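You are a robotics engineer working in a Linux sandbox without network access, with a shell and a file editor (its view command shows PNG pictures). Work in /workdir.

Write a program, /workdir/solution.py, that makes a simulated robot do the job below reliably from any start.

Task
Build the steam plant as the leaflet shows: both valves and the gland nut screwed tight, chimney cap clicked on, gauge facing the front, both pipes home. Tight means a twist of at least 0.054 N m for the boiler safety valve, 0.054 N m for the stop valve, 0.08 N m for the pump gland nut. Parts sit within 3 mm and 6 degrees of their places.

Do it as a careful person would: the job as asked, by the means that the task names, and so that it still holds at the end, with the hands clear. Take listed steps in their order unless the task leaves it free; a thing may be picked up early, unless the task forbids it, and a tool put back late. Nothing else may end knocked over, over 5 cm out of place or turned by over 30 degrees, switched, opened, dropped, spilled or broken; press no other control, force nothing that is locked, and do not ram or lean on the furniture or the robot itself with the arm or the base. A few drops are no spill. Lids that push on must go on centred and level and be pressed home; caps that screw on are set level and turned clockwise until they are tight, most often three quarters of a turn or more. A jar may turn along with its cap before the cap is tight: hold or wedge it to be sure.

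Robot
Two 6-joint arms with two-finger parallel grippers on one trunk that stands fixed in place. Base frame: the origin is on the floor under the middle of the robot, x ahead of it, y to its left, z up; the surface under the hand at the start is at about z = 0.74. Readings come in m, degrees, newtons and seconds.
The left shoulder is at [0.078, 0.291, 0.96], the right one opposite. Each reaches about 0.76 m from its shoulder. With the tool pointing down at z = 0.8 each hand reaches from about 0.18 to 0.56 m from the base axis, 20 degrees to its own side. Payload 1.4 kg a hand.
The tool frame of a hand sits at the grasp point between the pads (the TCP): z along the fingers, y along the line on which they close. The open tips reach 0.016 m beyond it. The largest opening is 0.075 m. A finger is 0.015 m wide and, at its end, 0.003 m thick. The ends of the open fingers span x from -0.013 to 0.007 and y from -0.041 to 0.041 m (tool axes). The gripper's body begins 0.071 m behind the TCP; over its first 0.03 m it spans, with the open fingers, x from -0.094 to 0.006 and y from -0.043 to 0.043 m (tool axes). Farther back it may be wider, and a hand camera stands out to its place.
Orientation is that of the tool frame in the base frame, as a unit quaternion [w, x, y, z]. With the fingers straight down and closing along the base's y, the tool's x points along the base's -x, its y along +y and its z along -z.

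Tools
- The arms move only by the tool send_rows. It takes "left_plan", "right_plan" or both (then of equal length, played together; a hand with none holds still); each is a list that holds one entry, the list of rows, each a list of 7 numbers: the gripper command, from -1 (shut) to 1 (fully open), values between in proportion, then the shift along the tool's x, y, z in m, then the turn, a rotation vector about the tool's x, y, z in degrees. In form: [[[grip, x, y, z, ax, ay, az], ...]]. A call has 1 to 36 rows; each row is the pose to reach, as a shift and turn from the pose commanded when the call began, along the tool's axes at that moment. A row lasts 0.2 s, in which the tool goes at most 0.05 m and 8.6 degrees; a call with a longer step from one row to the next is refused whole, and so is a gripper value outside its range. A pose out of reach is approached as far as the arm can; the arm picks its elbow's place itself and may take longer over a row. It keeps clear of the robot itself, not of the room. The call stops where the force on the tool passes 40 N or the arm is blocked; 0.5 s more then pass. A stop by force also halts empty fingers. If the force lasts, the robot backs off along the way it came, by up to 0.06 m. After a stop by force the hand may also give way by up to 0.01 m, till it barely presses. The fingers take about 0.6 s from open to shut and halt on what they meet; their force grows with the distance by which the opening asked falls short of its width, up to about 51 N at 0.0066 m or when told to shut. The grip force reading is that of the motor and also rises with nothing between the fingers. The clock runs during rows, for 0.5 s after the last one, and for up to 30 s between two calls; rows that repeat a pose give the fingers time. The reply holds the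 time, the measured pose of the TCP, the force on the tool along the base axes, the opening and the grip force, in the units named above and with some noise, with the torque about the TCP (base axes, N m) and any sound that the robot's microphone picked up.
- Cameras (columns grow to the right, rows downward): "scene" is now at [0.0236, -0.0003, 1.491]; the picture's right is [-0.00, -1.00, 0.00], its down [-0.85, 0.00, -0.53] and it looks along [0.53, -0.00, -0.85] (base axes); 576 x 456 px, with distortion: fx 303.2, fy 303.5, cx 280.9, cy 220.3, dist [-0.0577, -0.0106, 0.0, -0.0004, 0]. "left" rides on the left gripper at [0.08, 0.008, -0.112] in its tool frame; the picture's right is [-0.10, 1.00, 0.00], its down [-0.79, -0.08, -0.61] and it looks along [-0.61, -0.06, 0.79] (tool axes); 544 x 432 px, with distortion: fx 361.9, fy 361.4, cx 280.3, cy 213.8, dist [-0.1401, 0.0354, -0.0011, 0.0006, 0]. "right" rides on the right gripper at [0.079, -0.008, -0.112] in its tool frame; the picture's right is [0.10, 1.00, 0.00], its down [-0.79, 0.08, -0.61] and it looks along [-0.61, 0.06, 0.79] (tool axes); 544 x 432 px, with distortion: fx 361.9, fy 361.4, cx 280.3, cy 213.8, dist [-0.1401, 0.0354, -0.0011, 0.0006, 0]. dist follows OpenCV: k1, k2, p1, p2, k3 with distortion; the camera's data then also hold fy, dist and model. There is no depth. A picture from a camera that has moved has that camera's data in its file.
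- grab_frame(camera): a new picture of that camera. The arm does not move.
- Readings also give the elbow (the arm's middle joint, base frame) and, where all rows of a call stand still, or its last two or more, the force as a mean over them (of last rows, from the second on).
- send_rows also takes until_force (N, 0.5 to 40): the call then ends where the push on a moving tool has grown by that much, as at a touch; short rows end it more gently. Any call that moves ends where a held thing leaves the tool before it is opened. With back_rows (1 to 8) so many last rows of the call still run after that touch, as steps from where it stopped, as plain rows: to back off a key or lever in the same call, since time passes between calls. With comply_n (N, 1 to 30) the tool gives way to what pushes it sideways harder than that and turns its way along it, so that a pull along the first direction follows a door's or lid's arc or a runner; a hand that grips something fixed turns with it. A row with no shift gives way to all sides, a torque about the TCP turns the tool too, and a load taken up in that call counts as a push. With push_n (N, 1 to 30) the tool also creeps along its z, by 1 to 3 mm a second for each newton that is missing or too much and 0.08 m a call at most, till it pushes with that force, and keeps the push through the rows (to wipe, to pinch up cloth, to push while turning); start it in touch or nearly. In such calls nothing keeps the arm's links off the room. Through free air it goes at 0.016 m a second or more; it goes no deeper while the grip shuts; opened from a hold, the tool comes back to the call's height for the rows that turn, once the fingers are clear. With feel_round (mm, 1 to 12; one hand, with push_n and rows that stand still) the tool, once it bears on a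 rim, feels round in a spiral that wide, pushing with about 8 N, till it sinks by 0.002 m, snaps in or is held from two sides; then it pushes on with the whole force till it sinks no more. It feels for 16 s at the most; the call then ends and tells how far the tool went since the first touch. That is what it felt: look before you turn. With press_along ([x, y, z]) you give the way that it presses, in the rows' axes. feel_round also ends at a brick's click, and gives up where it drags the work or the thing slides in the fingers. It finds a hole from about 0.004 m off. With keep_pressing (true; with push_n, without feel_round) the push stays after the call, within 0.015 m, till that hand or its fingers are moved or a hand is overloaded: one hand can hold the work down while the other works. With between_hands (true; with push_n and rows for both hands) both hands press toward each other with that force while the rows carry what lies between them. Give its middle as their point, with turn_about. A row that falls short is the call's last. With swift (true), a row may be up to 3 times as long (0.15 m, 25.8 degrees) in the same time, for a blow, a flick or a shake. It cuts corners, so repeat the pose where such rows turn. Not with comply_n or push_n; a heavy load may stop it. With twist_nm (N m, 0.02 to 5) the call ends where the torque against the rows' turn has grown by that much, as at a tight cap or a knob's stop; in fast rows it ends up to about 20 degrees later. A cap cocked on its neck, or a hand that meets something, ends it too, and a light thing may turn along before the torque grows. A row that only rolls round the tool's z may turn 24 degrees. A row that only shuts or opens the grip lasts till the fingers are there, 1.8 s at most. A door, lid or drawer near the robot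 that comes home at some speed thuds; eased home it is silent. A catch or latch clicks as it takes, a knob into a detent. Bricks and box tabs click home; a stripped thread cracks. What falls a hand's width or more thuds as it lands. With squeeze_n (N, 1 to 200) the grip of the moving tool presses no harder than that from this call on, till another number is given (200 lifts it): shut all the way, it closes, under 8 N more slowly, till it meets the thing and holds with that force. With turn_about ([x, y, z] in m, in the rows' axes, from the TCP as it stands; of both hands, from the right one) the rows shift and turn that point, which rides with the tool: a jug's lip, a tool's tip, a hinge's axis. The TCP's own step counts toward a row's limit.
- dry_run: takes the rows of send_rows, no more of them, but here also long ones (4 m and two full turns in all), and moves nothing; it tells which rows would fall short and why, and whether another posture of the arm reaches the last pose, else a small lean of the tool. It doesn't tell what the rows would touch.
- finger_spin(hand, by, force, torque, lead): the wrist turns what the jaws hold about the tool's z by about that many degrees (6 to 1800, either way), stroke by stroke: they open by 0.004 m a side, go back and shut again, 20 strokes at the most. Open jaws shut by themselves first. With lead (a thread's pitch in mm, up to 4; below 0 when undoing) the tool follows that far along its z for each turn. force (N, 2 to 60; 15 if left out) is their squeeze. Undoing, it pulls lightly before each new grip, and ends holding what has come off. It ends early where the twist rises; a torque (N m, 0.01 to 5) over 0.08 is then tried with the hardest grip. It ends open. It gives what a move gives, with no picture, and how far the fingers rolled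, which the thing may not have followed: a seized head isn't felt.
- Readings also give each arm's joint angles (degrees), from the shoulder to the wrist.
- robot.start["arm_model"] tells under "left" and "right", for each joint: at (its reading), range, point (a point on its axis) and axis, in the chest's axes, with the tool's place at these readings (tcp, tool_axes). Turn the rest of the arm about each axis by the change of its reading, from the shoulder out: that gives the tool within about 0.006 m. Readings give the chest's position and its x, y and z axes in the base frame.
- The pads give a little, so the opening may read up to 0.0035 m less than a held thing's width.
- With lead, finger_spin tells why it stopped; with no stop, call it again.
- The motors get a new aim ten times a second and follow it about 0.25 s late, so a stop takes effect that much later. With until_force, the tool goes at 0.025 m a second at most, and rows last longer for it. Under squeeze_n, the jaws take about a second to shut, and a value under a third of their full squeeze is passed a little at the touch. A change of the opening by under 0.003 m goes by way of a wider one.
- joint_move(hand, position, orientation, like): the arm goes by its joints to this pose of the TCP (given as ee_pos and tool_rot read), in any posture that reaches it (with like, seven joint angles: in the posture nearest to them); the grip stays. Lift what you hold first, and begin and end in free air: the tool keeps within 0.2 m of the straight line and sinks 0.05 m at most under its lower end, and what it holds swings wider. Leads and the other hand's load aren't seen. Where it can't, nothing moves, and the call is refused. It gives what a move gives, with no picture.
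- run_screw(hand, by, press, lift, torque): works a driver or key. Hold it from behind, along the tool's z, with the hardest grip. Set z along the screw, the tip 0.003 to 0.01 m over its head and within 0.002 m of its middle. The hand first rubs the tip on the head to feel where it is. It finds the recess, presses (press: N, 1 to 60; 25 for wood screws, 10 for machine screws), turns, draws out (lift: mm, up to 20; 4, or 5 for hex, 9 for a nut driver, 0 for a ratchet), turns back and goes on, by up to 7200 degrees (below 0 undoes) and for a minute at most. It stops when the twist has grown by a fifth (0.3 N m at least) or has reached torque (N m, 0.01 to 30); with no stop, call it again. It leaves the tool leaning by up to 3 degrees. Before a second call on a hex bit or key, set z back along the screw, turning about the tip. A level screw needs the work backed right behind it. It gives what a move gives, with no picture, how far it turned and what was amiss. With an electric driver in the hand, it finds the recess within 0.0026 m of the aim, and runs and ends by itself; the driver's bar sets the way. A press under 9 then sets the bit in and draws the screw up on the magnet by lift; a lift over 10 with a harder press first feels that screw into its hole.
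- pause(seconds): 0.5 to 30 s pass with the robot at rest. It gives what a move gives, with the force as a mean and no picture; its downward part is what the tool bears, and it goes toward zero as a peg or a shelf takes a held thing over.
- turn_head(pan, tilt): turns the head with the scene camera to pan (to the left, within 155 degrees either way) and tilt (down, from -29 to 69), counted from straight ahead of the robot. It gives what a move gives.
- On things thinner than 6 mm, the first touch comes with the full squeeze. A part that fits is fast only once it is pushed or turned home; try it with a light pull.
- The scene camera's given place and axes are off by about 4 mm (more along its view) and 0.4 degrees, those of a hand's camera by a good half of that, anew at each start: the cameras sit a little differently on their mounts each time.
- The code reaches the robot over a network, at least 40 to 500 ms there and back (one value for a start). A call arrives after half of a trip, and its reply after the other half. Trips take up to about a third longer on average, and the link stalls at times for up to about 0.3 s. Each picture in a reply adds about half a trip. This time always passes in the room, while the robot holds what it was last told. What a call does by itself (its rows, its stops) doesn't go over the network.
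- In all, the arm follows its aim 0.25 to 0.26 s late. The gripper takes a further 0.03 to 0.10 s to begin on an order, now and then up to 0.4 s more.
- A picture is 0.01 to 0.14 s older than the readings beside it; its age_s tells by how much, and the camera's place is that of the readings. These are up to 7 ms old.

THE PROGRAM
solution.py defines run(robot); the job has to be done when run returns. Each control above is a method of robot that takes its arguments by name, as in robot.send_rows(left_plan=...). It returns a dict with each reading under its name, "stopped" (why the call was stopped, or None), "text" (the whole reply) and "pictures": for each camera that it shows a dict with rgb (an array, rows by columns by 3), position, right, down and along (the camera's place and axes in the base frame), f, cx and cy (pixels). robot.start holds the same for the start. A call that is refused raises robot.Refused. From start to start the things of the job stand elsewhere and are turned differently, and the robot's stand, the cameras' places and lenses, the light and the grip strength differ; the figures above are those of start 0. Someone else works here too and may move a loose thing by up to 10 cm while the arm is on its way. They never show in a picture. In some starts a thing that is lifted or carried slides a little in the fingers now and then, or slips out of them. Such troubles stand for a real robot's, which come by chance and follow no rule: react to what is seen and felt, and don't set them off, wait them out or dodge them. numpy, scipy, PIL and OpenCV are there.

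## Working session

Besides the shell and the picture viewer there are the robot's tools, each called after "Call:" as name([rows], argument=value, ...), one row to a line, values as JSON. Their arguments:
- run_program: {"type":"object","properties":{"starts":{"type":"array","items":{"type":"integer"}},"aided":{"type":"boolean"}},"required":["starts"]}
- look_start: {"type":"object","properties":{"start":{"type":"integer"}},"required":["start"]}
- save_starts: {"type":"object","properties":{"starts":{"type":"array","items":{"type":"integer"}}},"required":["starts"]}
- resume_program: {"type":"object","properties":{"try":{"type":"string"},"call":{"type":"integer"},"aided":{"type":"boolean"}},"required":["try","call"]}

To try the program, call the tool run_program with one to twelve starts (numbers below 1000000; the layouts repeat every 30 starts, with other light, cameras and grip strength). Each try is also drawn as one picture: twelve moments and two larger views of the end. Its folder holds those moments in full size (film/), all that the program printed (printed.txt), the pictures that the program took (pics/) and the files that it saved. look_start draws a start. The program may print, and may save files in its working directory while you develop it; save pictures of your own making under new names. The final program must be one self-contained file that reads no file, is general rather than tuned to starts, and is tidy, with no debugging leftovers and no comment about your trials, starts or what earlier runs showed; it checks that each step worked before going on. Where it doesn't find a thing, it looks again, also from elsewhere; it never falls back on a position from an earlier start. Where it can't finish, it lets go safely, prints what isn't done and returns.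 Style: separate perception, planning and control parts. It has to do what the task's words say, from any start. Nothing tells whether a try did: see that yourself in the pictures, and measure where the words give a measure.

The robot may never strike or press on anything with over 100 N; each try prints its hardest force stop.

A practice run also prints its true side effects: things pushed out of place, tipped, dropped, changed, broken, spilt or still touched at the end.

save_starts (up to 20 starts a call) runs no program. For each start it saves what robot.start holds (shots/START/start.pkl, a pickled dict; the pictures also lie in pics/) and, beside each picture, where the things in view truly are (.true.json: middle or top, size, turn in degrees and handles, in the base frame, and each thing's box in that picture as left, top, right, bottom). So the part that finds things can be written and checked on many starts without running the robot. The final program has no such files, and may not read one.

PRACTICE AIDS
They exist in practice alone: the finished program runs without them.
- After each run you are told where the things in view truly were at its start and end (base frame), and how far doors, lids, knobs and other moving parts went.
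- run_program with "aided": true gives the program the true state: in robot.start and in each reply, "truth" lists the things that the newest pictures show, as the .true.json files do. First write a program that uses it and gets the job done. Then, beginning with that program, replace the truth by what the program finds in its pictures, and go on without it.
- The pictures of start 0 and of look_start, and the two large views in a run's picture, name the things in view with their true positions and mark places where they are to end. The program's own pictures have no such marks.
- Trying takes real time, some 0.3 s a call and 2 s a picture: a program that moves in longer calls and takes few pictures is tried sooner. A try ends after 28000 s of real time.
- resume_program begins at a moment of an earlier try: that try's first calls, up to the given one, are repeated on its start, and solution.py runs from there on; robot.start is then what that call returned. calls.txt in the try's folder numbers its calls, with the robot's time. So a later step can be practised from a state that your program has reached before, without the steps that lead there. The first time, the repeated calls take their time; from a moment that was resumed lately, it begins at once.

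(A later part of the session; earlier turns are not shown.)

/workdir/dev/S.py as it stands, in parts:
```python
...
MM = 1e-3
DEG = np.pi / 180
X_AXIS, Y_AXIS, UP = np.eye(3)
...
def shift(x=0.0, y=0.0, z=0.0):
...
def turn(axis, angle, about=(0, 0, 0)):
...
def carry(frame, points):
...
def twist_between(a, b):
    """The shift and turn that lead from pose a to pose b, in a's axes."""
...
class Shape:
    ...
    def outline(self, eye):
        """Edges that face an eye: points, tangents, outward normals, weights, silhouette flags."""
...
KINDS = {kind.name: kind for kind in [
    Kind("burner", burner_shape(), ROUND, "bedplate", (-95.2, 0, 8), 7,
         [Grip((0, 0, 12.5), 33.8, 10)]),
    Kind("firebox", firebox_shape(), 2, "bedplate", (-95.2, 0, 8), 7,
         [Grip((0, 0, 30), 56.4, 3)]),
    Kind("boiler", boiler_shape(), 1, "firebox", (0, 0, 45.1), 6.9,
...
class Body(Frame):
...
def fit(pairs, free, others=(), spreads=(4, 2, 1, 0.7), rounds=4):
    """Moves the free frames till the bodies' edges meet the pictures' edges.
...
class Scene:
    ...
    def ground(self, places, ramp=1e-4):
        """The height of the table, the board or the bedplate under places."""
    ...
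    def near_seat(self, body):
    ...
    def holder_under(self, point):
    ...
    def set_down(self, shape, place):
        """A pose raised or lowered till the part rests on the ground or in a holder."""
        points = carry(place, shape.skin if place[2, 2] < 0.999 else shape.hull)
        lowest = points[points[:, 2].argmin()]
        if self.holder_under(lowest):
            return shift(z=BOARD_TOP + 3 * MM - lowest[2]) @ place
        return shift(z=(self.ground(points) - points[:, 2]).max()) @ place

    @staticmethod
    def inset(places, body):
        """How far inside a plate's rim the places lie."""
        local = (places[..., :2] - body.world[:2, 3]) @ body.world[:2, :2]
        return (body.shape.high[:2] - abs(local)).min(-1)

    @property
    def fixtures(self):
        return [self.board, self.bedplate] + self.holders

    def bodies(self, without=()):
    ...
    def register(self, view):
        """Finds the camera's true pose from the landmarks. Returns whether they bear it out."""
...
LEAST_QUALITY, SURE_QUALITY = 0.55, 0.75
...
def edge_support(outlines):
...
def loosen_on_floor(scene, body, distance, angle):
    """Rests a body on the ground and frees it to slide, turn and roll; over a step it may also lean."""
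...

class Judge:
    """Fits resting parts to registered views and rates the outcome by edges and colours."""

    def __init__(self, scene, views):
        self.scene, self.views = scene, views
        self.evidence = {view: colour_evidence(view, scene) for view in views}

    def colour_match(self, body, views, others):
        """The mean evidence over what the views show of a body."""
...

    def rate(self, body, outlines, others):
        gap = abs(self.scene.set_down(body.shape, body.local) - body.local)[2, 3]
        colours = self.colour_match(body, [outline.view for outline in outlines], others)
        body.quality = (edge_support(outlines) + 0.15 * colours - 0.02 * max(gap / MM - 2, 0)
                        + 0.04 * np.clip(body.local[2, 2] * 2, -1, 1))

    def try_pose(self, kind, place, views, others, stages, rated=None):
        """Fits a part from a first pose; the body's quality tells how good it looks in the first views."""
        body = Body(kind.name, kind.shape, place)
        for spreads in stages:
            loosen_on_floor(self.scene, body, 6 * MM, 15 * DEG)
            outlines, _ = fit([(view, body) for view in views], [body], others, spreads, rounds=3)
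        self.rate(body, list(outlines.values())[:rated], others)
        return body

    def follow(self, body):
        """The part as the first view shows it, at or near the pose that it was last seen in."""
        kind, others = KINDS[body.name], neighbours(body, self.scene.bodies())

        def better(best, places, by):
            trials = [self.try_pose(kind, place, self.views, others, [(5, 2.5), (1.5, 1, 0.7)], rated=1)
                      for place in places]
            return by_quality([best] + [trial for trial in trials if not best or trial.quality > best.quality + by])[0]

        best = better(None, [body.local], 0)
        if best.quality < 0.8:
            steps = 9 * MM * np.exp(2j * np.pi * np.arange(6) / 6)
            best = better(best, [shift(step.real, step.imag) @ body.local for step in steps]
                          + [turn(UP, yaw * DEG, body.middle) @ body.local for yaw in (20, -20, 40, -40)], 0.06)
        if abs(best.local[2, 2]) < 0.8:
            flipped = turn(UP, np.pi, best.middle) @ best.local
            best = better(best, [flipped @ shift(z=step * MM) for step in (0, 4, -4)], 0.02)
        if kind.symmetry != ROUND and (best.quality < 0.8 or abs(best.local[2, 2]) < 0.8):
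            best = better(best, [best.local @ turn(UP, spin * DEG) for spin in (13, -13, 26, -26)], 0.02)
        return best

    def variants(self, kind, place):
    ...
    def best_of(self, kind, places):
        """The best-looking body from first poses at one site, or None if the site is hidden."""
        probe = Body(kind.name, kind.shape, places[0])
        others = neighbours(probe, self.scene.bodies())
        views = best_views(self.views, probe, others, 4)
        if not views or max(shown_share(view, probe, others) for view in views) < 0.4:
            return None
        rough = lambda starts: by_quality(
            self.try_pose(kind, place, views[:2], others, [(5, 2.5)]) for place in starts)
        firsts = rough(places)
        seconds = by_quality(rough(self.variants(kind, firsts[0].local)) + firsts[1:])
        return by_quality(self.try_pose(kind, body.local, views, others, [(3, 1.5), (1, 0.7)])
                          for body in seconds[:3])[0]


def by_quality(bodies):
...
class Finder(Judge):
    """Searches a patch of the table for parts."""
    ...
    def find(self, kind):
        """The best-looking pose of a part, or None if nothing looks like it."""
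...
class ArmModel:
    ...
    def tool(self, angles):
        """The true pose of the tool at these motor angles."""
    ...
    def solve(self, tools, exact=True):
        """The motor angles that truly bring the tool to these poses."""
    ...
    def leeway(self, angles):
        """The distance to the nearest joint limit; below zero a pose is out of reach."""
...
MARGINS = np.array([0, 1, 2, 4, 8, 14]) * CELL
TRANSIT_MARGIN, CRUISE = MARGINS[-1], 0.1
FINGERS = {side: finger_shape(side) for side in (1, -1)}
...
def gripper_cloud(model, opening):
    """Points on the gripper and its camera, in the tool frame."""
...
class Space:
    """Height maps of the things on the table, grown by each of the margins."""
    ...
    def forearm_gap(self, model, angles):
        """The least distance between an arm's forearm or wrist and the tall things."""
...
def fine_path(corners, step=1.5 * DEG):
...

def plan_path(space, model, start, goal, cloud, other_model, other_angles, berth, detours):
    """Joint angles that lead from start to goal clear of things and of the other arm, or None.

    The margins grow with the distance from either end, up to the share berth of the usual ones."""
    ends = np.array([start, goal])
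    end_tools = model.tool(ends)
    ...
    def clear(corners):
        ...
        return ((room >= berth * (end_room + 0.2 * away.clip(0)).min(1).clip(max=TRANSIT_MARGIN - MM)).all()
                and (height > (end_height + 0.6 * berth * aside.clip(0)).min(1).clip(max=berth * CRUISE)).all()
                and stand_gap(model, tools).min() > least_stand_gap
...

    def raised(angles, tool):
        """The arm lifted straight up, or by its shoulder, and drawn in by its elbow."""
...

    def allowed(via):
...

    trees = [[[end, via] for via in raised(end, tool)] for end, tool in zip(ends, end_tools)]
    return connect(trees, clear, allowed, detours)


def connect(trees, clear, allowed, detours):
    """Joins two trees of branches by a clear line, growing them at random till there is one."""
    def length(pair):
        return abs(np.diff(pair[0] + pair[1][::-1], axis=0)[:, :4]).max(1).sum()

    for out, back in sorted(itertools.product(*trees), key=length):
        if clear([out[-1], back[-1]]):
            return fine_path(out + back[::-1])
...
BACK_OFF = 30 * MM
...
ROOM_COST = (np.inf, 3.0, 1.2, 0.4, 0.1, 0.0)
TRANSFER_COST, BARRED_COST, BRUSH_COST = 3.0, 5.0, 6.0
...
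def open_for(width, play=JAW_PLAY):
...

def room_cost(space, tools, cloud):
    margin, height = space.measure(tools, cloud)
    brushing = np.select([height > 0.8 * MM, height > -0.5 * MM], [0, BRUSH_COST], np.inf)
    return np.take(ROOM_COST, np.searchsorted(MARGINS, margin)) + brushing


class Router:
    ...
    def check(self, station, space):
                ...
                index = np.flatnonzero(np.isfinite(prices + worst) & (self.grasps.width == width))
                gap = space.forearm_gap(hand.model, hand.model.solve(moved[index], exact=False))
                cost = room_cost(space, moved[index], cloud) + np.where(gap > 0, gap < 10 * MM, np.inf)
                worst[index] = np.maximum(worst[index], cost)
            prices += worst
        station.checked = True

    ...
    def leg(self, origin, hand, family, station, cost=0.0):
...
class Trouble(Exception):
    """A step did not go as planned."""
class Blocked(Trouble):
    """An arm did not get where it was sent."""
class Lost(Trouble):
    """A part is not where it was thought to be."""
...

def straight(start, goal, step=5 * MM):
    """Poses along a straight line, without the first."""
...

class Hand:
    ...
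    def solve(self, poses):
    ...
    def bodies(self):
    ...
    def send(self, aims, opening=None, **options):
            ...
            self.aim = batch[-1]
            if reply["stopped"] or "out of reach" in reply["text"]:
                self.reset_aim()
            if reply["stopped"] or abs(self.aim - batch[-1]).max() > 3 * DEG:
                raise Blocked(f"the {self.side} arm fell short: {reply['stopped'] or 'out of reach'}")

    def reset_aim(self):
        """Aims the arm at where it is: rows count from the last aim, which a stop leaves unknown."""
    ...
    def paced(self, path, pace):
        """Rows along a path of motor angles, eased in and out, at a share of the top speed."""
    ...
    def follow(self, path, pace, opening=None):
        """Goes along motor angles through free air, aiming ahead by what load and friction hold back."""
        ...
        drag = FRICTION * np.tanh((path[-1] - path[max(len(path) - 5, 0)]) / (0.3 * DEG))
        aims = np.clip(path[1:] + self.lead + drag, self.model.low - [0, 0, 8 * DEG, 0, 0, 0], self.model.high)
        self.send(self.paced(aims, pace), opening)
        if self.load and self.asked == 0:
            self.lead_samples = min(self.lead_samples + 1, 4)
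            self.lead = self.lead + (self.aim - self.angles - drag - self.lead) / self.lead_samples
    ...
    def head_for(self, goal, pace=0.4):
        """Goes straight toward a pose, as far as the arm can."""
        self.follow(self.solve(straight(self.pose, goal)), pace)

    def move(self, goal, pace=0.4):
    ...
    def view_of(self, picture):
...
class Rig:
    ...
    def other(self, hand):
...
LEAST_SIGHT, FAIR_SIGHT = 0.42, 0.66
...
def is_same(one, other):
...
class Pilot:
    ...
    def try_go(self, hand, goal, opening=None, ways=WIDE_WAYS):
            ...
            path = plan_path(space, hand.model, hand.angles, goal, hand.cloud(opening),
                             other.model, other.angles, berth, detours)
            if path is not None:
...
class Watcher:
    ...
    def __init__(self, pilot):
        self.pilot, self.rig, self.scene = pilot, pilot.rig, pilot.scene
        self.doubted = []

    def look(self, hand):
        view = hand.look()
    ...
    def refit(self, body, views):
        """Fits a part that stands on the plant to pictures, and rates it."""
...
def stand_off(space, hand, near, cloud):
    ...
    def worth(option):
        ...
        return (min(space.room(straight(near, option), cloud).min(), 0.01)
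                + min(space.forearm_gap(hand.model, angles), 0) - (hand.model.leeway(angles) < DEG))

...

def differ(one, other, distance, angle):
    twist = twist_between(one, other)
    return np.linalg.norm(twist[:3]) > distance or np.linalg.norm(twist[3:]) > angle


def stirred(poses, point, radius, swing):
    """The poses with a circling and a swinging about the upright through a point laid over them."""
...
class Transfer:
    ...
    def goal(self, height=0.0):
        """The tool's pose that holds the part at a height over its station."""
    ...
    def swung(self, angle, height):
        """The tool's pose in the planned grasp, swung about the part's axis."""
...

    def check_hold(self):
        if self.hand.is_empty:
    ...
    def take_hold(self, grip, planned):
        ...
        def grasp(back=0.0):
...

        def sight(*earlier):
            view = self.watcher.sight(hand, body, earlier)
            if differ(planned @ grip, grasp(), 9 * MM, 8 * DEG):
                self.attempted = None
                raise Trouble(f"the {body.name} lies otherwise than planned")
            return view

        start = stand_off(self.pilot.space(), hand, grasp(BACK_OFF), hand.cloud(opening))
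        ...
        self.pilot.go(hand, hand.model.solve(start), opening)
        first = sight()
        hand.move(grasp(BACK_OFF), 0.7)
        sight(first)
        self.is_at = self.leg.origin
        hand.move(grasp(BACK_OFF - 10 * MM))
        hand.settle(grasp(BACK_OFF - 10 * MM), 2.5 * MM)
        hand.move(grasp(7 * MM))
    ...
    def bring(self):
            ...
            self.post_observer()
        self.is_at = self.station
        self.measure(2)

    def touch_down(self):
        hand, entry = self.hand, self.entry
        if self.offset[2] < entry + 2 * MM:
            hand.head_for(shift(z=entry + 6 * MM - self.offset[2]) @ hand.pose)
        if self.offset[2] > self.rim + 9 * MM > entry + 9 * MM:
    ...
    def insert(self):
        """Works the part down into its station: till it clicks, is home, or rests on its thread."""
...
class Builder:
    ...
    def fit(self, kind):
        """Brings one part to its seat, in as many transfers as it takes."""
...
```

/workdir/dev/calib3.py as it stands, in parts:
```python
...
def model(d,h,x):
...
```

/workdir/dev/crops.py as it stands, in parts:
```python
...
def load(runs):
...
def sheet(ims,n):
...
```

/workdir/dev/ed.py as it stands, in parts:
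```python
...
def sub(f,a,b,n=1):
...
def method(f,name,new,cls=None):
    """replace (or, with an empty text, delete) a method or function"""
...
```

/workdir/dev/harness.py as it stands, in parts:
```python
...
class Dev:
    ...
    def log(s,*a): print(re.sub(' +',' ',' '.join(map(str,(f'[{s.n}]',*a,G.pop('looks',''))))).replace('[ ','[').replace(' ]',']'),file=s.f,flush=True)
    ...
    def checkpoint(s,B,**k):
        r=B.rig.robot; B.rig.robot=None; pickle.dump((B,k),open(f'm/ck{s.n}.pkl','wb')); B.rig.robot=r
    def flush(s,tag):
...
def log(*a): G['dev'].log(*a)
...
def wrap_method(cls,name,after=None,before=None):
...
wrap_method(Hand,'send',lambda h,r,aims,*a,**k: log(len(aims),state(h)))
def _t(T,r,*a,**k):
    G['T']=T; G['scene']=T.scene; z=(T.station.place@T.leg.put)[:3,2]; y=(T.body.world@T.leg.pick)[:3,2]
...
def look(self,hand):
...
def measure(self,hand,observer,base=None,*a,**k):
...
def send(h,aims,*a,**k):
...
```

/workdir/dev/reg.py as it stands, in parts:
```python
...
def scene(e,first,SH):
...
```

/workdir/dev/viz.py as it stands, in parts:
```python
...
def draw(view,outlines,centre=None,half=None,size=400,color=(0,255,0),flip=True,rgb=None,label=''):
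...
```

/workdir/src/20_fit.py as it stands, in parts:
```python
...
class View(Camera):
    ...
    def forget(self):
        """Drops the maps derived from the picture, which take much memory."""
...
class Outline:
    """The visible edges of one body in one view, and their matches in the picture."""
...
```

```bash
cd /workdir && cat > dev/views.py <<'E'
"""rebuild registered views of a run: views_of(run, ck, calls)"""
from viz import *
import pickle,glob,json
def views_of(run,ck,calls):
    B,k=pickle.load(open(f'/workdir/runs/{run}/m/ck{ck}.pkl','rb')); raw=pickle.load(open(f'/workdir/runs/{run}/raw.pkl','rb')); out=[]
    for n in calls:
        f=glob.glob(f'/workdir/runs/{run}/pics/{n:03d}_*.png')[0]; side=f.split('_')[-1][:-4]
        for h in B.rig.hands:
            r=[r for r in raw if r[0]<=n and r[1]==h.side][-1]; h.angles=r[8]; h.frame.local=h.model.tool(h.angles)
        h=B.rig.hands[side=='right']; pic=dict(h.optics); pic['rgb']=cv2.imread(f)[...,::-1].copy(); h.opening=0.03
        v=h.view_of(pic); B.scene.register(v); out.append(v)
    return B,out
E
cat > /tmp/a.py <<'E'
from views import *
calls=[686,734,736,738,740,742,744,792,794,796,799,851]
B,vs=views_of('027_start24',732,calls)
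sc=B.scene; b=sc.parts['strainer']
print(b.middle,b.local[:3,2],sc.inset(b.middle,sc.board),sc.inset(b.middle,sc.bedplate))
ims=[draw(v,[Outline(v,b,sc.bodies(),spacing=3)],np.array([.572,-.023,.758]),.04,260,label=str(c)) for v,c in zip(vs,calls)]
cv2.imwrite('/tmp/v.jpg',sheet(ims,6))
for v in vs: v.learn=None; v.forget()
pickle.dump((sc,vs),open('/tmp/str24.pkl','wb'))
E
dev/py /tmp/a.py; grep -n "def strainer_shape" -A14 src/12_parts.py; cat src/20_fit.py | sed -n 95,291p
```

```text
153:def strainer_shape(radius=9, foot=6.1, head=33.9, shoulder=39.8, knob=3, neck=42.5, top=44.5):
154-    shape = Shape().turned(STEEL, [(5, 6), (5, 0), (radius, 0), (radius, foot)], crease=0.6)
155-    shape.turned(MESH, [(radius, foot), (radius, head)], crease=0)
156-    return shape.turned(STEEL, [(radius, head), (radius, shoulder), (knob, neck), (knob, top),
157-                                (0, top)], crease=0.6).done()
158-
159-
160-def nut_shape(radius=11.7, bore=6.4, top=15.8):
161-    return Shape().tube(BRASS, radius, bore, 0, top).done()
162-
163-
164-def lid_shape(plug=21.5, seat=7.3, radius=25.2, rim=8.5, knob=6.9, neck=15.6, top=26.6):
165-    return Shape().turned(BRASS, [(0, 0), (plug, 0), (plug, seat), (radius, seat), (radius, rim),
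166-                                  (knob, neck), (knob, top - 1.5), (knob - 1.5, top),
167-                                  (0, top)]).done()
        for body in list(bodies) + self.screens:
            if not seen.any():
                break
            to_body = inverse(body.world)
            index = np.flatnonzero(seen)
            seen[index] = ~body.shape.hides(carry(to_body, points[index]),
                                            carry(to_body, self.world[:3, 3]))
        return seen


class View(Camera):
    """A camera with the picture that it took."""

    def __init__(self, picture, local, parent=None):
        super().__init__(picture, local, parent)
        self.image = cv2.GaussianBlur(np.uint8(picture["rgb"]), (0, 0), 0.6)
        self.grain = abs(np.diff(np.float32(self.image[::3]), axis=1)).clip(max=4).mean() + 0.3
        self.learn = lambda before, correction, after: None
        self.forget()

    def forget(self):
        """Drops the maps derived from the picture, which take much memory."""
        self._edge_maps = {}

    def sample(self, pixels):
        grid = np.float32(pixels).reshape(-1, pixels.shape[-2], 2)
        values = cv2.remap(self.image, grid, None, cv2.INTER_LINEAR, borderMode=cv2.BORDER_REPLICATE)
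        return np.float32(values).reshape(pixels.shape[:-1] + (3,))

    def edge_maps(self, blur):
        """For each of a few directions, how near a picture edge across that direction lies."""
        if blur not in self._edge_maps:
            colour = self.image @ COLOUR_AXES
            dx, dy = (cv2.Sobel(colour, cv2.CV_32F, *d) / 8 for d in ((1, 0), (0, 1)))
            xx, yy, xy = dot(dx, dx), dot(dy, dy), dot(dx, dy)
            angle, size = 0.5 * np.arctan2(2 * xy, xx - yy), np.sqrt(xx + yy)
            ratio = size / (2.0 * self.grain + 0.035 * colour[..., 0])
            crest = (size / (cv2.dilate(size, np.ones((3, 3))) + 1e-6)) ** 4
            strength = crest * ratio ** 3 / (1 + ratio ** 3)
            maps = []
            for direction in np.arange(DIRECTIONS) * np.pi / DIRECTIONS:
                layer = np.float32(strength * np.cos(angle - direction) ** 10)
                near = np.minimum(cv2.GaussianBlur(layer, (0, 0), blur) * 1.6 * blur, 1)
                maps.append(near - 0.6 * cv2.blur(near, (int(8 * blur) + 1,) * 2))
            self._edge_maps[blur] = np.pad(np.float32(maps), [(0, 0)] + [(MAP_MARGIN,) * 2] * 2)
        return self._edge_maps[blur]


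COLOUR_AXES = np.float32([[0.33, 0.34, 0.33], [0.9, -0.9, 0], [0.4, 0.4, -0.8]]).T
PROFILE_STEP = 0.5
DIRECTIONS = 8
MAP_MARGIN = 80


class Outline:
    """The visible edges of one body in one view, and their matches in the picture."""

    def __init__(self, view, body, others=(), spacing=2.0):
        self.view, self.body = view, body
        world = body.world
        eye = carry(inverse(world), view.world[:3, 3])
        points, tangent, normal, weight, rim = body.shape.outline(eye)
        index = np.flatnonzero(weight > 0)
        cell = np.c_[view.project(carry(world, points[index])) // spacing,
                     np.linalg.norm(points[index] - eye, axis=1) // (4 * MM)].astype(np.int64)
        order = np.argsort(-weight[index], kind="stable")
        keys = (cell @ [1 << 40, 1 << 20, 1])[order]
        index = index[order[np.unique(keys, return_index=True)[1]]]
        probes = points[index] + 0.25 * MM * normal[index] + MM * unit(eye - points[index])
        self.index = index[view.sees(carry(world, probes), {body, *others})]
        self.points, self.tangent = points[self.index], tangent[self.index]
        self.normal, self.weight, self.rim = normal[self.index], weight[self.index], rim[self.index]

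    def __len__(self):
        return len(self.points)

    def place(self):
        """Projects the edges: their pixels and the directions across them, outward."""
        to_camera = inverse(self.view.world) @ self.body.world
        self.camera_points = carry(to_camera, self.points)
        self.pixels = self.view.pixels(self.camera_points)
        along, out = (self.view.pixels(self.camera_points + 1e-4 * v @ to_camera[:3, :3].T)
                      - self.pixels for v in (self.tangent, self.normal))
        self.along = unit(along)
        self.across = self.along[:, ::-1] * [1, -1]
        self.across *= np.where(dot(self.across, out) < 0, -1, 1)[:, None]

    def search(self, reach):
        """Finds the edges in the picture within reach of each model edge, with their strength."""
        self.place()
        steps = np.arange(-reach - 2, reach + 2.01, PROFILE_STEP)
        line = self.pixels[:, None] + self.across[:, None] * steps[:, None]
        colour = sum(self.view.sample(line + side * self.along[:, None]) for side in (-1, 0, 1)) / 3
        colour = colour @ COLOUR_AXES
        change = np.linalg.norm(colour[:, 3:] - colour[:, :-3], axis=2) / 1.5
        light = (colour[:, 3:, 0] + colour[:, :-3, 0]) / 2
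        left, mid, right = change[:, :-2], change[:, 1:-1], change[:, 2:]
        peak = (mid > left) & (mid >= right)
        centre = (steps[3:] + steps[:-3])[1:-1] / 2
        self.offsets = centre + PROFILE_STEP * 0.5 * (left - right) / np.minimum(
            left - 2 * mid + right, -1e-6) * peak
        ratio = mid / (2.0 * self.view.grain + 0.035 * light[:, 1:-1])
        self.strength = peak * ratio ** 3 / (1 + ratio ** 3) * (1 + 0.25 * np.log1p(ratio))
        self.anchor, self.direction = self.pixels, self.across

    def match(self, spread):
        """Soft assignment: the miss of each edge in pixels, and how much it counts."""
        self.place()
        miss = self.offsets - dot(self.pixels - self.anchor, self.direction)[:, None]
        chance = self.strength * np.exp(-0.5 * (miss / spread) ** 2)
        total = chance.sum(1) + 1e-9
        mean = (chance * miss).sum(1) / total
        scatter = np.maximum((chance * miss ** 2).sum(1) / total - mean ** 2, 0)
        return mean, self.weight * total / (total + 0.2) / (1 + 2 * scatter / spread ** 2)

    def gradient(self):
        """How each edge's pixel offset changes as its point moves in the world."""
        point = self.camera_points
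        flat = point[:, :2] / point[:, 2:]
        r2 = dot(flat, flat)[:, None]
        k1, k2 = self.view.lens[:2]
        across = self.direction * self.view.focal
        across = (across * (1 + r2 * (k1 + k2 * r2))
                  + 2 * (k1 + 2 * k2 * r2) * flat * dot(flat, across)[:, None])
        return (np.c_[across, -dot(across, flat)] / point[:, 2:]) @ self.view.world[:3, :3].T

    def slide(self, reach, blur):
        """Summed edge evidence for every shift of the whole outline by up to reach pixels."""
        self.place()
        maps, side = self.view.edge_maps(blur), 2 * reach + 1
        bins = np.round(np.arctan2(self.across[:, 1], self.across[:, 0]) / np.pi * DIRECTIONS)
        corners = np.round(self.pixels.clip(0, self.view.size - 1)).astype(int) + MAP_MARGIN - reach
        score = np.zeros((side, side), np.float32)
        for (u, v), layer, weight in zip(corners, bins.astype(int) % DIRECTIONS, self.weight):
            score += maps[layer, v:v + side, u:u + side] * np.float32(weight)
        return score

    def support(self, spread=0.9):
        """The share of the edges that the picture bears out."""
        if len(self) < 5:
            return 0.0
        self.search(2)
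        found = np.minimum(self.strength, 1) * np.exp(-0.5 * (self.offsets / spread) ** 2)
        return float(np.average(found.max(1), weights=self.weight ** 2))


EDGE_NOISE = 1.2


def normal_equations(outlines, free, spread):
    count = 6 * len(free)
    matrix, vector = np.zeros((count, count)), np.zeros(count)
    for outline in outlines:
        miss, weight = outline.match(spread)
        gradient, world = outline.gradient(), carry(outline.body.world, outline.points)
        jacobian = np.zeros((len(miss), count))
        moved, watching = outline.body.chain(), outline.view.chain()
        for i, frame in enumerate(free):
            sign = (frame in moved) - (frame in watching)
            if sign:
                place = frame.world
                local = gradient @ place[:3, :3]
                jacobian[:, 6 * i:6 * i + 6] = sign * np.c_[
                    local, cross(carry(inverse(place), world), local)]
        weighted = jacobian.T * (weight / (EDGE_NOISE ** 2 + spread ** 2))
        matrix += weighted @ jacobian
        vector += weighted @ miss
    for i, frame in enumerate(free):
        block = slice(6 * i, 6 * i + 6)
        matrix[block, block] += frame.info
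        vector[block] -= frame.info @ twist_between(frame.prior, frame.local)
    return matrix, vector


def fit(pairs, free, others=(), spreads=(4, 2, 1, 0.7), rounds=4):
    """Moves the free frames till the bodies' edges meet the pictures' edges.

    Returns the outlines by (view, body) and each free frame's covariance."""
    matrix, outlines = np.eye(6 * len(free)), {}
    for stage, spread in enumerate(spreads):
        if stage in (0, len(spreads) - 2):
            outlines = {pair: Outline(*pair, others) for pair in pairs}
        seen = [outline for outline in outlines.values() if len(outline) > 4]
        for outline in seen:
            outline.search(np.ceil(2.5 * spread + 1))
        for _ in range(rounds):
            matrix, vector = normal_equations(seen, free, spread)
            step = np.linalg.solve(matrix, vector).reshape(-1, 6)
            for frame, twist in zip(free, step):
                frame.local = frame.local @ twist_to_pose(1.3 * twist)
    covariance = np.linalg.inv(matrix)
    return outlines, [covariance[6 * i:6 * i + 6, 6 * i:6 * i + 6] for i in range(len(free))]


def best_shift(score):
    row, column = np.unravel_index(score.argmax(), score.shape)
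    return np.array([column, row]) - len(score) // 2Traceback (most recent call last):
  File "/tmp/a.py", line 3, in <module>
    B,vs=views_of('027_start24',732,calls)
         ~~~~~~~~^^^^^^^^^^^^^^^^^^^^^^^^^
  File "/workdir/dev/views.py", line 7, in views_of
    f=glob.glob(f'/workdir/runs/{run}/pics/{n:03d}_*.png')[0]; side=f.split('_')[-1][:-4]
      ~~~~~~~~~~~~~~~~~~~~~~~~~~~~~~~~~~~~~~~~~~~~~~~~~~~~^^^
IndexError: list index out of range
```

View /tmp/v.jpg

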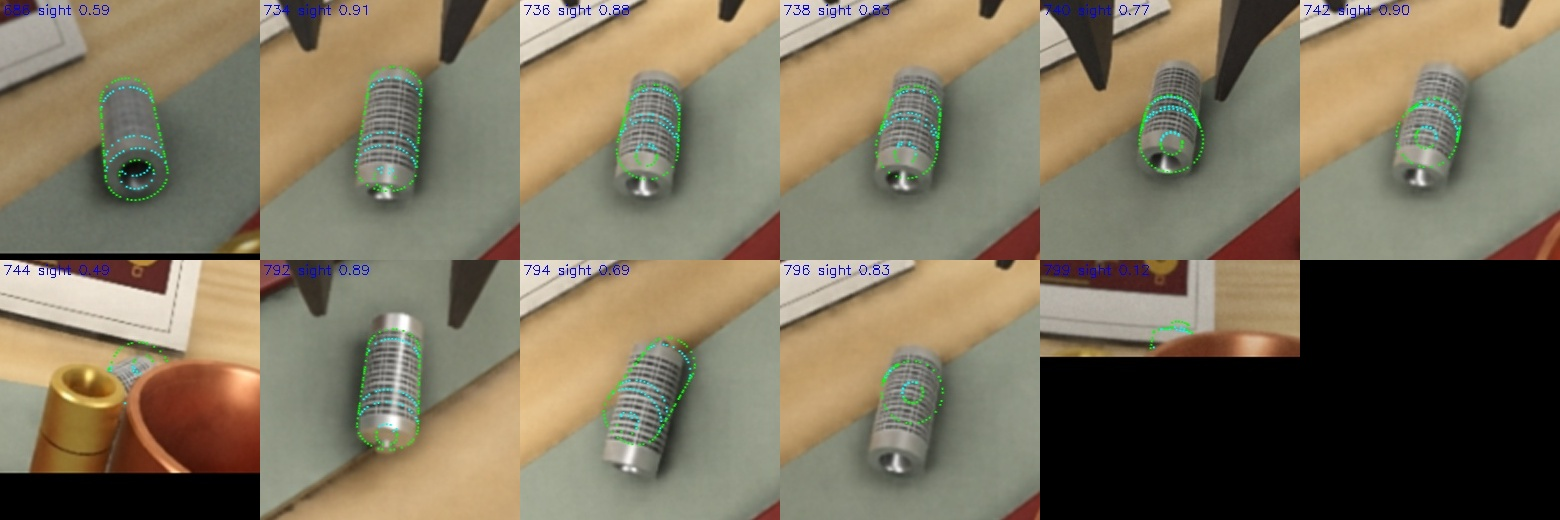

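```bash
cd /workdir && ls runs/027_start24/pics | grep png | sort -n | awk -F_ '$1>680 && $1<856' | tr '\n' ' '
```

```text
681_right.png 682_left.png 687_right.png 688_left.png 692_left.png 694_left.png 696_left.png 699_right.png 701_right.png 704_scene.png 706_left.png 708_left.png 710_left.png 712_left.png 714_left.png 716_left.png 718_left.png 721_right.png 723_right.png 725_right.png 727_right.png 729_right.png 731_right.png 733_right.png 736_scene.png 738_scene.png 740_left.png 742_left.png 744_left.png 747_right.png 749_right.png 752_scene.png 754_left.png 756_left.png 758_left.png 760_left.png 762_left.png 764_left.png 766_left.png 769_right.png 771_right.png 773_right.png 775_right.png 777_right.png 779_right.png 781_right.png 784_scene.png 786_scene.png 788_right.png 790_right.png 792_right.png 794_right.png 796_right.png 798_right.png 800_left.png 802_left.png 805_right.png 807_right.png 810_scene.png 812_left.png 814_left.png 816_left.png 818_left.png 820_left.png 822_left.png 824_left.png 827_right.png 829_right.png 831_right.png 833_right.png 835_right.png 837_right.png 839_right.png 842_scene.png 844_scene.png 846_right.png 848_right.png 850_right.png 853_left.png 855_left.png 
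```

```bash
cd /workdir && sed -i 's/def views_of(run,ck,calls):/def views_of(run,ck,calls,off=0):/; s/{n:03d}_/{n+off:03d}_/' dev/views.py && sed -i 's/732,calls)/732,calls,54)/; s/799,851\]/799]/' /tmp/a.py && dev/py /tmp/a.py; grep -c . runs/027_start24/calls.txt; tail -1 runs/027_start24/log.txt; awk '{print $4}' runs/027_start24/calls.txt | sort | uniq -c;  grep -n "joint_move" runs/027_start24/calls.txt | head -8
```

```text
[ 0.56 -0.02  0.76] [-0.74  0.68  0.  ] 0.015219873157699015 -0.0476801269783939
1222
[1222] NOTE failed ['strainer', 'lid', 'wide pipe'] calls 1222 pics 373 sim 2716s real 2459s waiting 1962s cpu 375s 
    373 grab_frame
      1 joint_move
    819 send_rows
     29 turn_head
134:134 281.9 s joint_move
```

View /tmp/v.jpg

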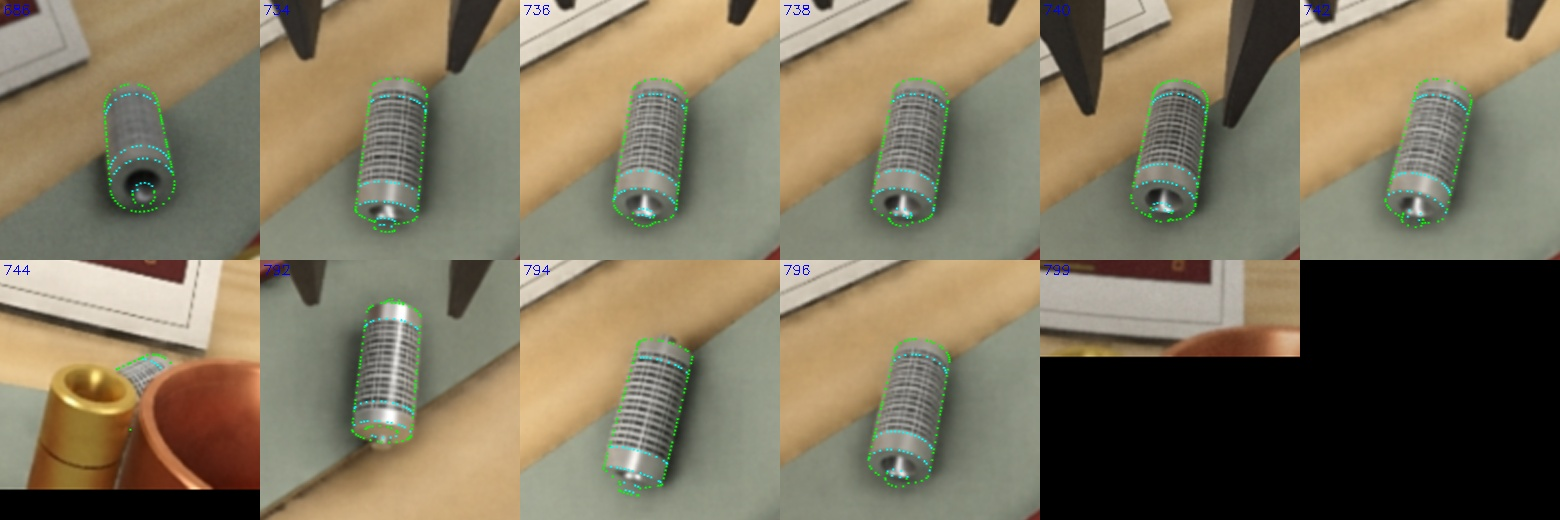

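```bash
cd /workdir && cp -r src /tmp/src_027 && cat > /tmp/e.py <<'E'
import sys; sys.path.insert(0,'/workdir/dev')
from ed import *
# --- stability, flips, multi-view rating
sub('26_scene.py','''    @staticmethod
    def inset(''','''    def imbalance(self, shape, place):
        """How far a part's centre lies beside what it rests on."""
        points = carry(place, shape.skin)
        if self.holder_under(points[points[:, 2].argmin()]):
            return 0.0
        heights = points[:, 2] - self.ground(points)
        support = cv2.convexHull(np.float32(points[heights < heights.min() + 2.5 * MM, :2] / MM))
        return max(-cv2.pointPolygonTest(support, tuple(points[:, :2].mean(0) / MM), True), 0) * MM

    @staticmethod
    def inset(''')
method('28_search.py','rate','''
    def rate(self, body, outlines, others):
        gap = abs(self.scene.set_down(body.shape, body.local) - body.local)[2, 3]
        colours = self.colour_match(body, [outline.view for outline in outlines], others)
        body.quality = (edge_support(outlines) + 0.15 * colours - 0.02 * max(gap / MM - 2, 0)
                        - 0.02 * np.clip(self.scene.imbalance(body.shape, body.local) / MM - 3, 0, 10)
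                        + 0.04 * np.clip(body.local[2, 2] * 2, -1, 1))
''')
method('28_search.py','try_pose','''
    def try_pose(self, kind, place, views, others, stages):
        """Fits a part from a first pose; the body's quality tells how good it looks."""
        body = Body(kind.name, kind.shape, place)
        for spreads in stages:
            loosen_on_floor(self.scene, body, 6 * MM, 15 * DEG)
            outlines, _ = fit([(view, body) for view in views], [body], others, spreads, rounds=3)
        self.rate(body, outlines.values(), others)
        return body
''')
sub('28_search.py','''[(5, 2.5), (1.5, 1, 0.7)], rated=1)
                      for place in places]''','''[(5, 2.5), (1.5, 1, 0.7)]) for place in places]''')
sub('28_search.py','''            flipped = turn(UP, np.pi, best.middle) @ best.local
            best = better(best, [flipped @ shift(z=step * MM) for step in (0, 4, -4)], 0.02)
''','''            best = better(best, end_for_end(kind.shape, best.local), 0.02)
''')
sub('28_search.py','''(13, -13, 26, -26)], 0.02)
''','''(13, -13, 26, -26)], 0.02)
        self.rate(best, [Outline(self.views[0], best, others)], others)
''')
sub('28_search.py','''"""The part as the first view shows it, at or near the pose that it was last seen in."""''','''"""The part at or near the pose that it was last seen in, rated by the first view."""''')
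sub('28_search.py','''class Judge:''','''def end_for_end(shape, place):
    """Poses of a lying part with its ends swapped."""
    swapped = turn(UP, np.pi, carry(place, shape.skin.mean(0))) @ place
    return [swapped @ shift(z=step * MM) for step in (0, 4, -4)]


class Judge:''')
sub('28_search.py','''        return by_quality(self.try_pose(kind, body.local, views, others, [(3, 1.5), (1, 0.7)])
                          for body in seconds[:3])[0]
''','''        fine = lambda starts: by_quality(
            self.try_pose(kind, place, views, others, [(3, 1.5), (1, 0.7)]) for place in starts)
        best = fine(body.local for body in seconds[:3])[0]
        if abs(best.local[2, 2]) < 0.8 and best.quality > LEAST_QUALITY:
            best = by_quality([best] + fine(end_for_end(kind.shape, best.local)))[0]
        return best
''')
method('42_pilot.py','sight','''
    def sight(self, hand, body):
        """Refits a resting part to a new picture and the last ones of it. A poor fit is doubted once."""
        views, is_loose = [self.look(hand), *self.sights.pop(body, [])[:2]], not self.scene.near_seat(body)
        if is_loose:
            found = Judge(self.scene, views).follow(body)
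            body.local, body.quality = found.local, found.quality
        else:
            self.refit(body, views)
        is_new = is_loose and not any(is_same(body, other) for other in self.doubted)
        if body.quality < (FAIR_SIGHT if is_new else LEAST_SIGHT):
            self.doubted.append(copy.copy(body))
            raise Lost(f"the {body.name} is not where it was")
        self.sights = {body: views}
''')
sub('42_pilot.py','self.doubted = []\n\n    def look(','self.doubted, self.sights = [], {}\n\n    def look(')
# --- crowding
sub('34_route.py','''def room_cost(space, tools, cloud):
    margin, height = space.measure(tools, cloud)
    brushing = np.select([height > 0.8 * MM, height > -0.5 * MM], [0, BRUSH_COST], np.inf)
    return np.take(ROOM_COST, np.searchsorted(MARGINS, margin)) + brushing
''','''def crowding(space, model, tools, cloud):
    """What it costs that the gripper comes near things or the floor, and the wrist near tall things."""
    margin, height = space.measure(tools, cloud)
    gap = space.forearm_gap(model, model.solve(tools, exact=False))
    return (np.take(ROOM_COST, np.searchsorted(MARGINS, margin))
            + np.select([height > 0.8 * MM, height > -0.5 * MM], [0, BRUSH_COST], np.inf)
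            + np.where(gap > 2 * MM, np.interp(gap / MM, (5, 10, 15, 25), (BRUSH_COST, 2, 0.7, 0)), np.inf))
''')
sub('34_route.py','''                gap = space.forearm_gap(hand.model, hand.model.solve(moved[index], exact=False))
                cost = room_cost(space, moved[index], cloud) + np.where(gap > 0, gap < 10 * MM, np.inf)
                worst[index] = np.maximum(worst[index], cost)
''','''                worst[index] = np.maximum(worst[index], crowding(space, hand.model, moved[index], cloud))
''')
sub('44_skills.py','''        def sight(*earlier):
            view = self.watcher.sight(hand, body, earlier)
            if differ(planned @ grip, grasp(), 9 * MM, 8 * DEG):
                self.attempted = None
                raise Trouble(f"the {body.name} lies otherwise than planned")
            return view
''','''        def sight():
            self.watcher.sight(hand, body)
            if differ(planned @ grip, grasp(), 9 * MM, 8 * DEG) or self.is_tighter(grasp(), planned @ grip, opening):
                self.attempted = None
                raise Trouble(f"the {body.name} lies otherwise than planned")
''')
sub('44_skills.py','''        first = sight()
        hand.move(grasp(BACK_OFF), 0.7)
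        sight(first)
        self.is_at = self.leg.origin
''','''        sight()
        hand.move(grasp(BACK_OFF), 0.7)
        sight()
        self.is_at, self.watcher.sights = self.leg.origin, {}
''')
sub('44_skills.py','''    def check_hold(self):''','''    def is_tighter(self, tool, planned, opening):
        """Whether the hand has markedly less room in a pose than in the one that was planned."""
        model, space = self.hand.model, Space(self.scene, [self.body])
        now, before = crowding(space, model, np.array([tool, planned]), gripper_cloud(model, opening))
        return now > before + 1.5 and differ(tool, planned, 2 * MM, 2 * DEG)

    def check_hold(self):''')
sub('44_skills.py','''        self.is_at = self.station
        self.measure(2)

    def touch_down''','''        self.is_at = self.station
        self.measure(2)
        if self.is_tighter(self.goal(), self.swung(0, 0), open_for(self.leg.width, self.station.play)):
            self.attempted = None
            raise Trouble(f"the {self.body.name} is held otherwise than planned")

    def touch_down''')
# --- aim
sub('44_skills.py','''def differ(one, other, distance, angle):
    twist = twist_between(one, other)
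    return np.linalg.norm(twist[:3]) > distance or np.linalg.norm(twist[3:]) > angle


''','')
sub('40_hand.py','''def straight(''','''def differ(one, other, distance, angle):
    twist = twist_between(one, other)
    return np.linalg.norm(twist[:3]) > distance or np.linalg.norm(twist[3:]) > angle


def straight(''')
sub('44_skills.py','''+ min(space.forearm_gap(hand.model, angles), 0) - (hand.model.leeway(angles) < DEG))''','''+ min(space.forearm_gap(hand.model, angles) - 10 * MM, 0) + min(hand.model.leeway(angles) - DEG, 0))''')
sub('40_hand.py','''            if reply["stopped"] or "out of reach" in reply["text"]:
                self.reset_aim()
            if reply["stopped"] or abs(self.aim - batch[-1]).max() > 3 * DEG:
                raise Blocked(f"the {self.side} arm fell short: {reply['stopped'] or 'out of reach'}")
''','''            stop = reply["stopped"] or "leant on" in reply["text"] and "it leant on something"
            if stop or "out of reach" in reply["text"]:
                self.reset_aim()
            if stop or abs(self.aim - batch[-1]).max() > 3 * DEG:
                raise Blocked(f"the {self.side} arm fell short: {stop or 'out of reach'}")
''')
sub('40_hand.py','''        aims = np.clip(path[1:] + self.lead + drag, self.model.low - [0, 0, 8 * DEG, 0, 0, 0], self.model.high)
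        self.send(self.paced(aims, pace), opening)
        if self.load and self.asked == 0:
''','''        aims = np.clip(path[1:] + self.lead + drag, self.model.low - [0, 0, 6 * DEG, 0, 0, 0], self.model.high - DEG)
        self.send(self.paced(aims, pace), opening)
        allowed = np.array([7 * MM, 3 * DEG]) * (5 if self.load else 1)
        if differ(*self.model.tool(np.array([self.aim - self.lead, self.angles])), *allowed):
            self.reset_aim()
        elif self.load and self.asked == 0:
''')
sub('40_hand.py','''        self.follow(self.solve(straight(self.pose, goal)), pace)
''','''        path = self.solve(straight(self.pose, goal))
        leeways = self.model.leeway(path)
        self.follow(path[np.cumsum(leeways < min(leeways[0], 0) - 6 * DEG) == 0], pace)
''')
# --- carry low
sub('32_space.py','TRANSIT_MARGIN, CRUISE = MARGINS[-1], 0.1','TRANSIT_MARGIN, CRUISE, LOADED_CRUISE = MARGINS[-1], 0.1, 0.05')
sub('32_space.py','other_model, other_angles, berth, detours):','other_model, other_angles, cruise, berth, detours):')
sub('32_space.py','clip(max=berth * CRUISE)','clip(max=berth * cruise)')
sub('32_space.py','''    trees = [[[end, via] for via in raised(end, tool)] for end, tool in zip(ends, end_tools)]
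    return connect(trees, clear, allowed, detours)


def connect(trees, clear, allowed, detours):
    """Joins two trees of branches by a clear line, growing them at random till there is one."""
    def length(pair):
        return abs(np.diff(pair[0] + pair[1][::-1], axis=0)[:, :4]).max(1).sum()

    for out, back in sorted(itertools.product(*trees), key=length):
''','''    def effort(corners):
        """Short ways are best, and low ones, where a load would not fall far."""
        top = model.tool(fine_path(corners, 10 * DEG))[:, 2, 3].max()
        return abs(np.diff(corners, axis=0)[:, :4]).max(1).sum() + 8 * top

    trees = [[[end, via] for via in raised(end, tool)] for end, tool in zip(ends, end_tools)]
    return connect(trees, clear, allowed, effort, detours)


def connect(trees, clear, allowed, effort, detours):
    """Joins two trees of branches by a clear line, growing them at random till there is one."""
    for out, back in sorted(itertools.product(*trees), key=lambda pair: effort(pair[0] + pair[1][::-1])):
''')
sub('42_pilot.py','''                             other.model, other.angles, berth, detours)''','''                             other.model, other.angles, LOADED_CRUISE if hand.load else CRUISE, berth, detours)''')
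sub('/workdir/dev/harness.py','''r=B.rig.robot; B.rig.robot=None; pickle.dump((B,k),open(f'm/ck{s.n}.pkl','wb')); B.rig.robot=r''','''r,v=B.rig.robot,B.watcher.sights; B.rig.robot=None; B.watcher.sights={}; pickle.dump((B,k),open(f'm/ck{s.n}.pkl','wb')); B.rig.robot=r; B.watcher.sights=v''')
sub('/workdir/dev/harness.py','''def _t(T,r''','''wrap_method(Hand,'reset_aim',before=lambda h: log('NOTE reset',sys._getframe(2).f_code.co_name,((h.aim-h.lead-h.angles)/DEG).round(0)))
def _t(T,r''')
E
python3 /tmp/e.py && python3 dev/build.py && grep -n "room_cost\|plan_path" dev/*.py src/*.py | grep -v "^dev/S.py"; cat > /tmp/b.py <<'E'
from viz import *
import pickle,time
sc,vs=pickle.load(open('/tmp/str24.pkl','rb')); b=sc.parts['strainer']; start=b.local.copy()
ims=[]
for order in ([1,2,3,4,5,7,8,9],[0,7,8,1],[8,9,4]):
    b.local=start; kept=[]
    for i in order:
        kept=[vs[i]]+kept[:2]; t=time.time(); f=Judge(sc,kept).follow(b); b.local=f.local
        print(i,f'q {f.quality:.2f}',f.middle*1e3,f.local[:3,2],f'{time.time()-t:.1f}s')
    print()
sc.parts.pop('strainer')
F=Finder(sc,[vs[i] for i in (0,1,7,8)],np.array([.45,-.15]),np.array([.7,.1])); f=F.find(KINDS['strainer']); print(f.quality,f.middle*1e3,f.local[:3,2])
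cv2.imwrite('/tmp/v.jpg',sheet([draw(vs[i],[Outline(vs[i],f,sc.bodies(),spacing=3)],f.middle,.035,260) for i in (0,1,4,7,8,9)],6))
E
dev/py /tmp/b.py
```

```text
src/32_space.py:124:def plan_path(space, model, start, goal, cloud, other_model, other_angles, cruise, berth, detours):
src/42_pilot.py:44:            path = plan_path(space, hand.model, hand.angles, goal, hand.cloud(opening),
1 q 0.83 [562.85 -19.94 765.84] [-0.74  0.52  0.42] 0.2s
2 q 0.80 [561.69 -19.02 766.56] [-0.69  0.41  0.59] 0.3s
3 q 0.81 [561.04 -18.49 766.87] [-0.67  0.36  0.65] 0.4s
4 q 0.65 [558.44 -17.44 769.42] [-0.67  0.34  0.66] 0.8s
5 q 0.85 [557.35 -16.65 769.94] [-0.65  0.31  0.69] 0.8s
7 q 0.30 [557.29 -15.77 768.77] [-0.64  0.25  0.73] 0.9s
8 q 0.71 [565.03 -23.34 768.29] [-0.57  0.11  0.82] 0.8s
9 q 0.71 [566.89 -23.73 769.07] [-0.52  0.12  0.84] 0.7s

0 q 0.56 [567.12 -20.17 759.51] [-0.72  0.67  0.2 ] 0.3s
7 q 0.89 [568.29 -21.3  757.61] [ 0.74 -0.67 -0.01] 0.6s
8 q 0.86 [568.28 -21.32 757.9 ] [ 0.74 -0.67 -0.01] 0.8s
1 q 0.84 [568.27 -21.27 757.58] [ 0.74 -0.67 -0.01] 0.8s

8 q 0.74 [562.55 -21.04 764.36] [-0.81  0.47  0.36] 0.3s
9 q 0.81 [561.84 -18.91 766.09] [-0.68  0.36  0.64] 0.6s
4 q 0.50 [561.17 -19.68 769.  ] [-0.65  0.26  0.72] 0.8s

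0.7977423000073209 [568.23 -21.31 757.76] [ 0.74 -0.67 -0.01]
```

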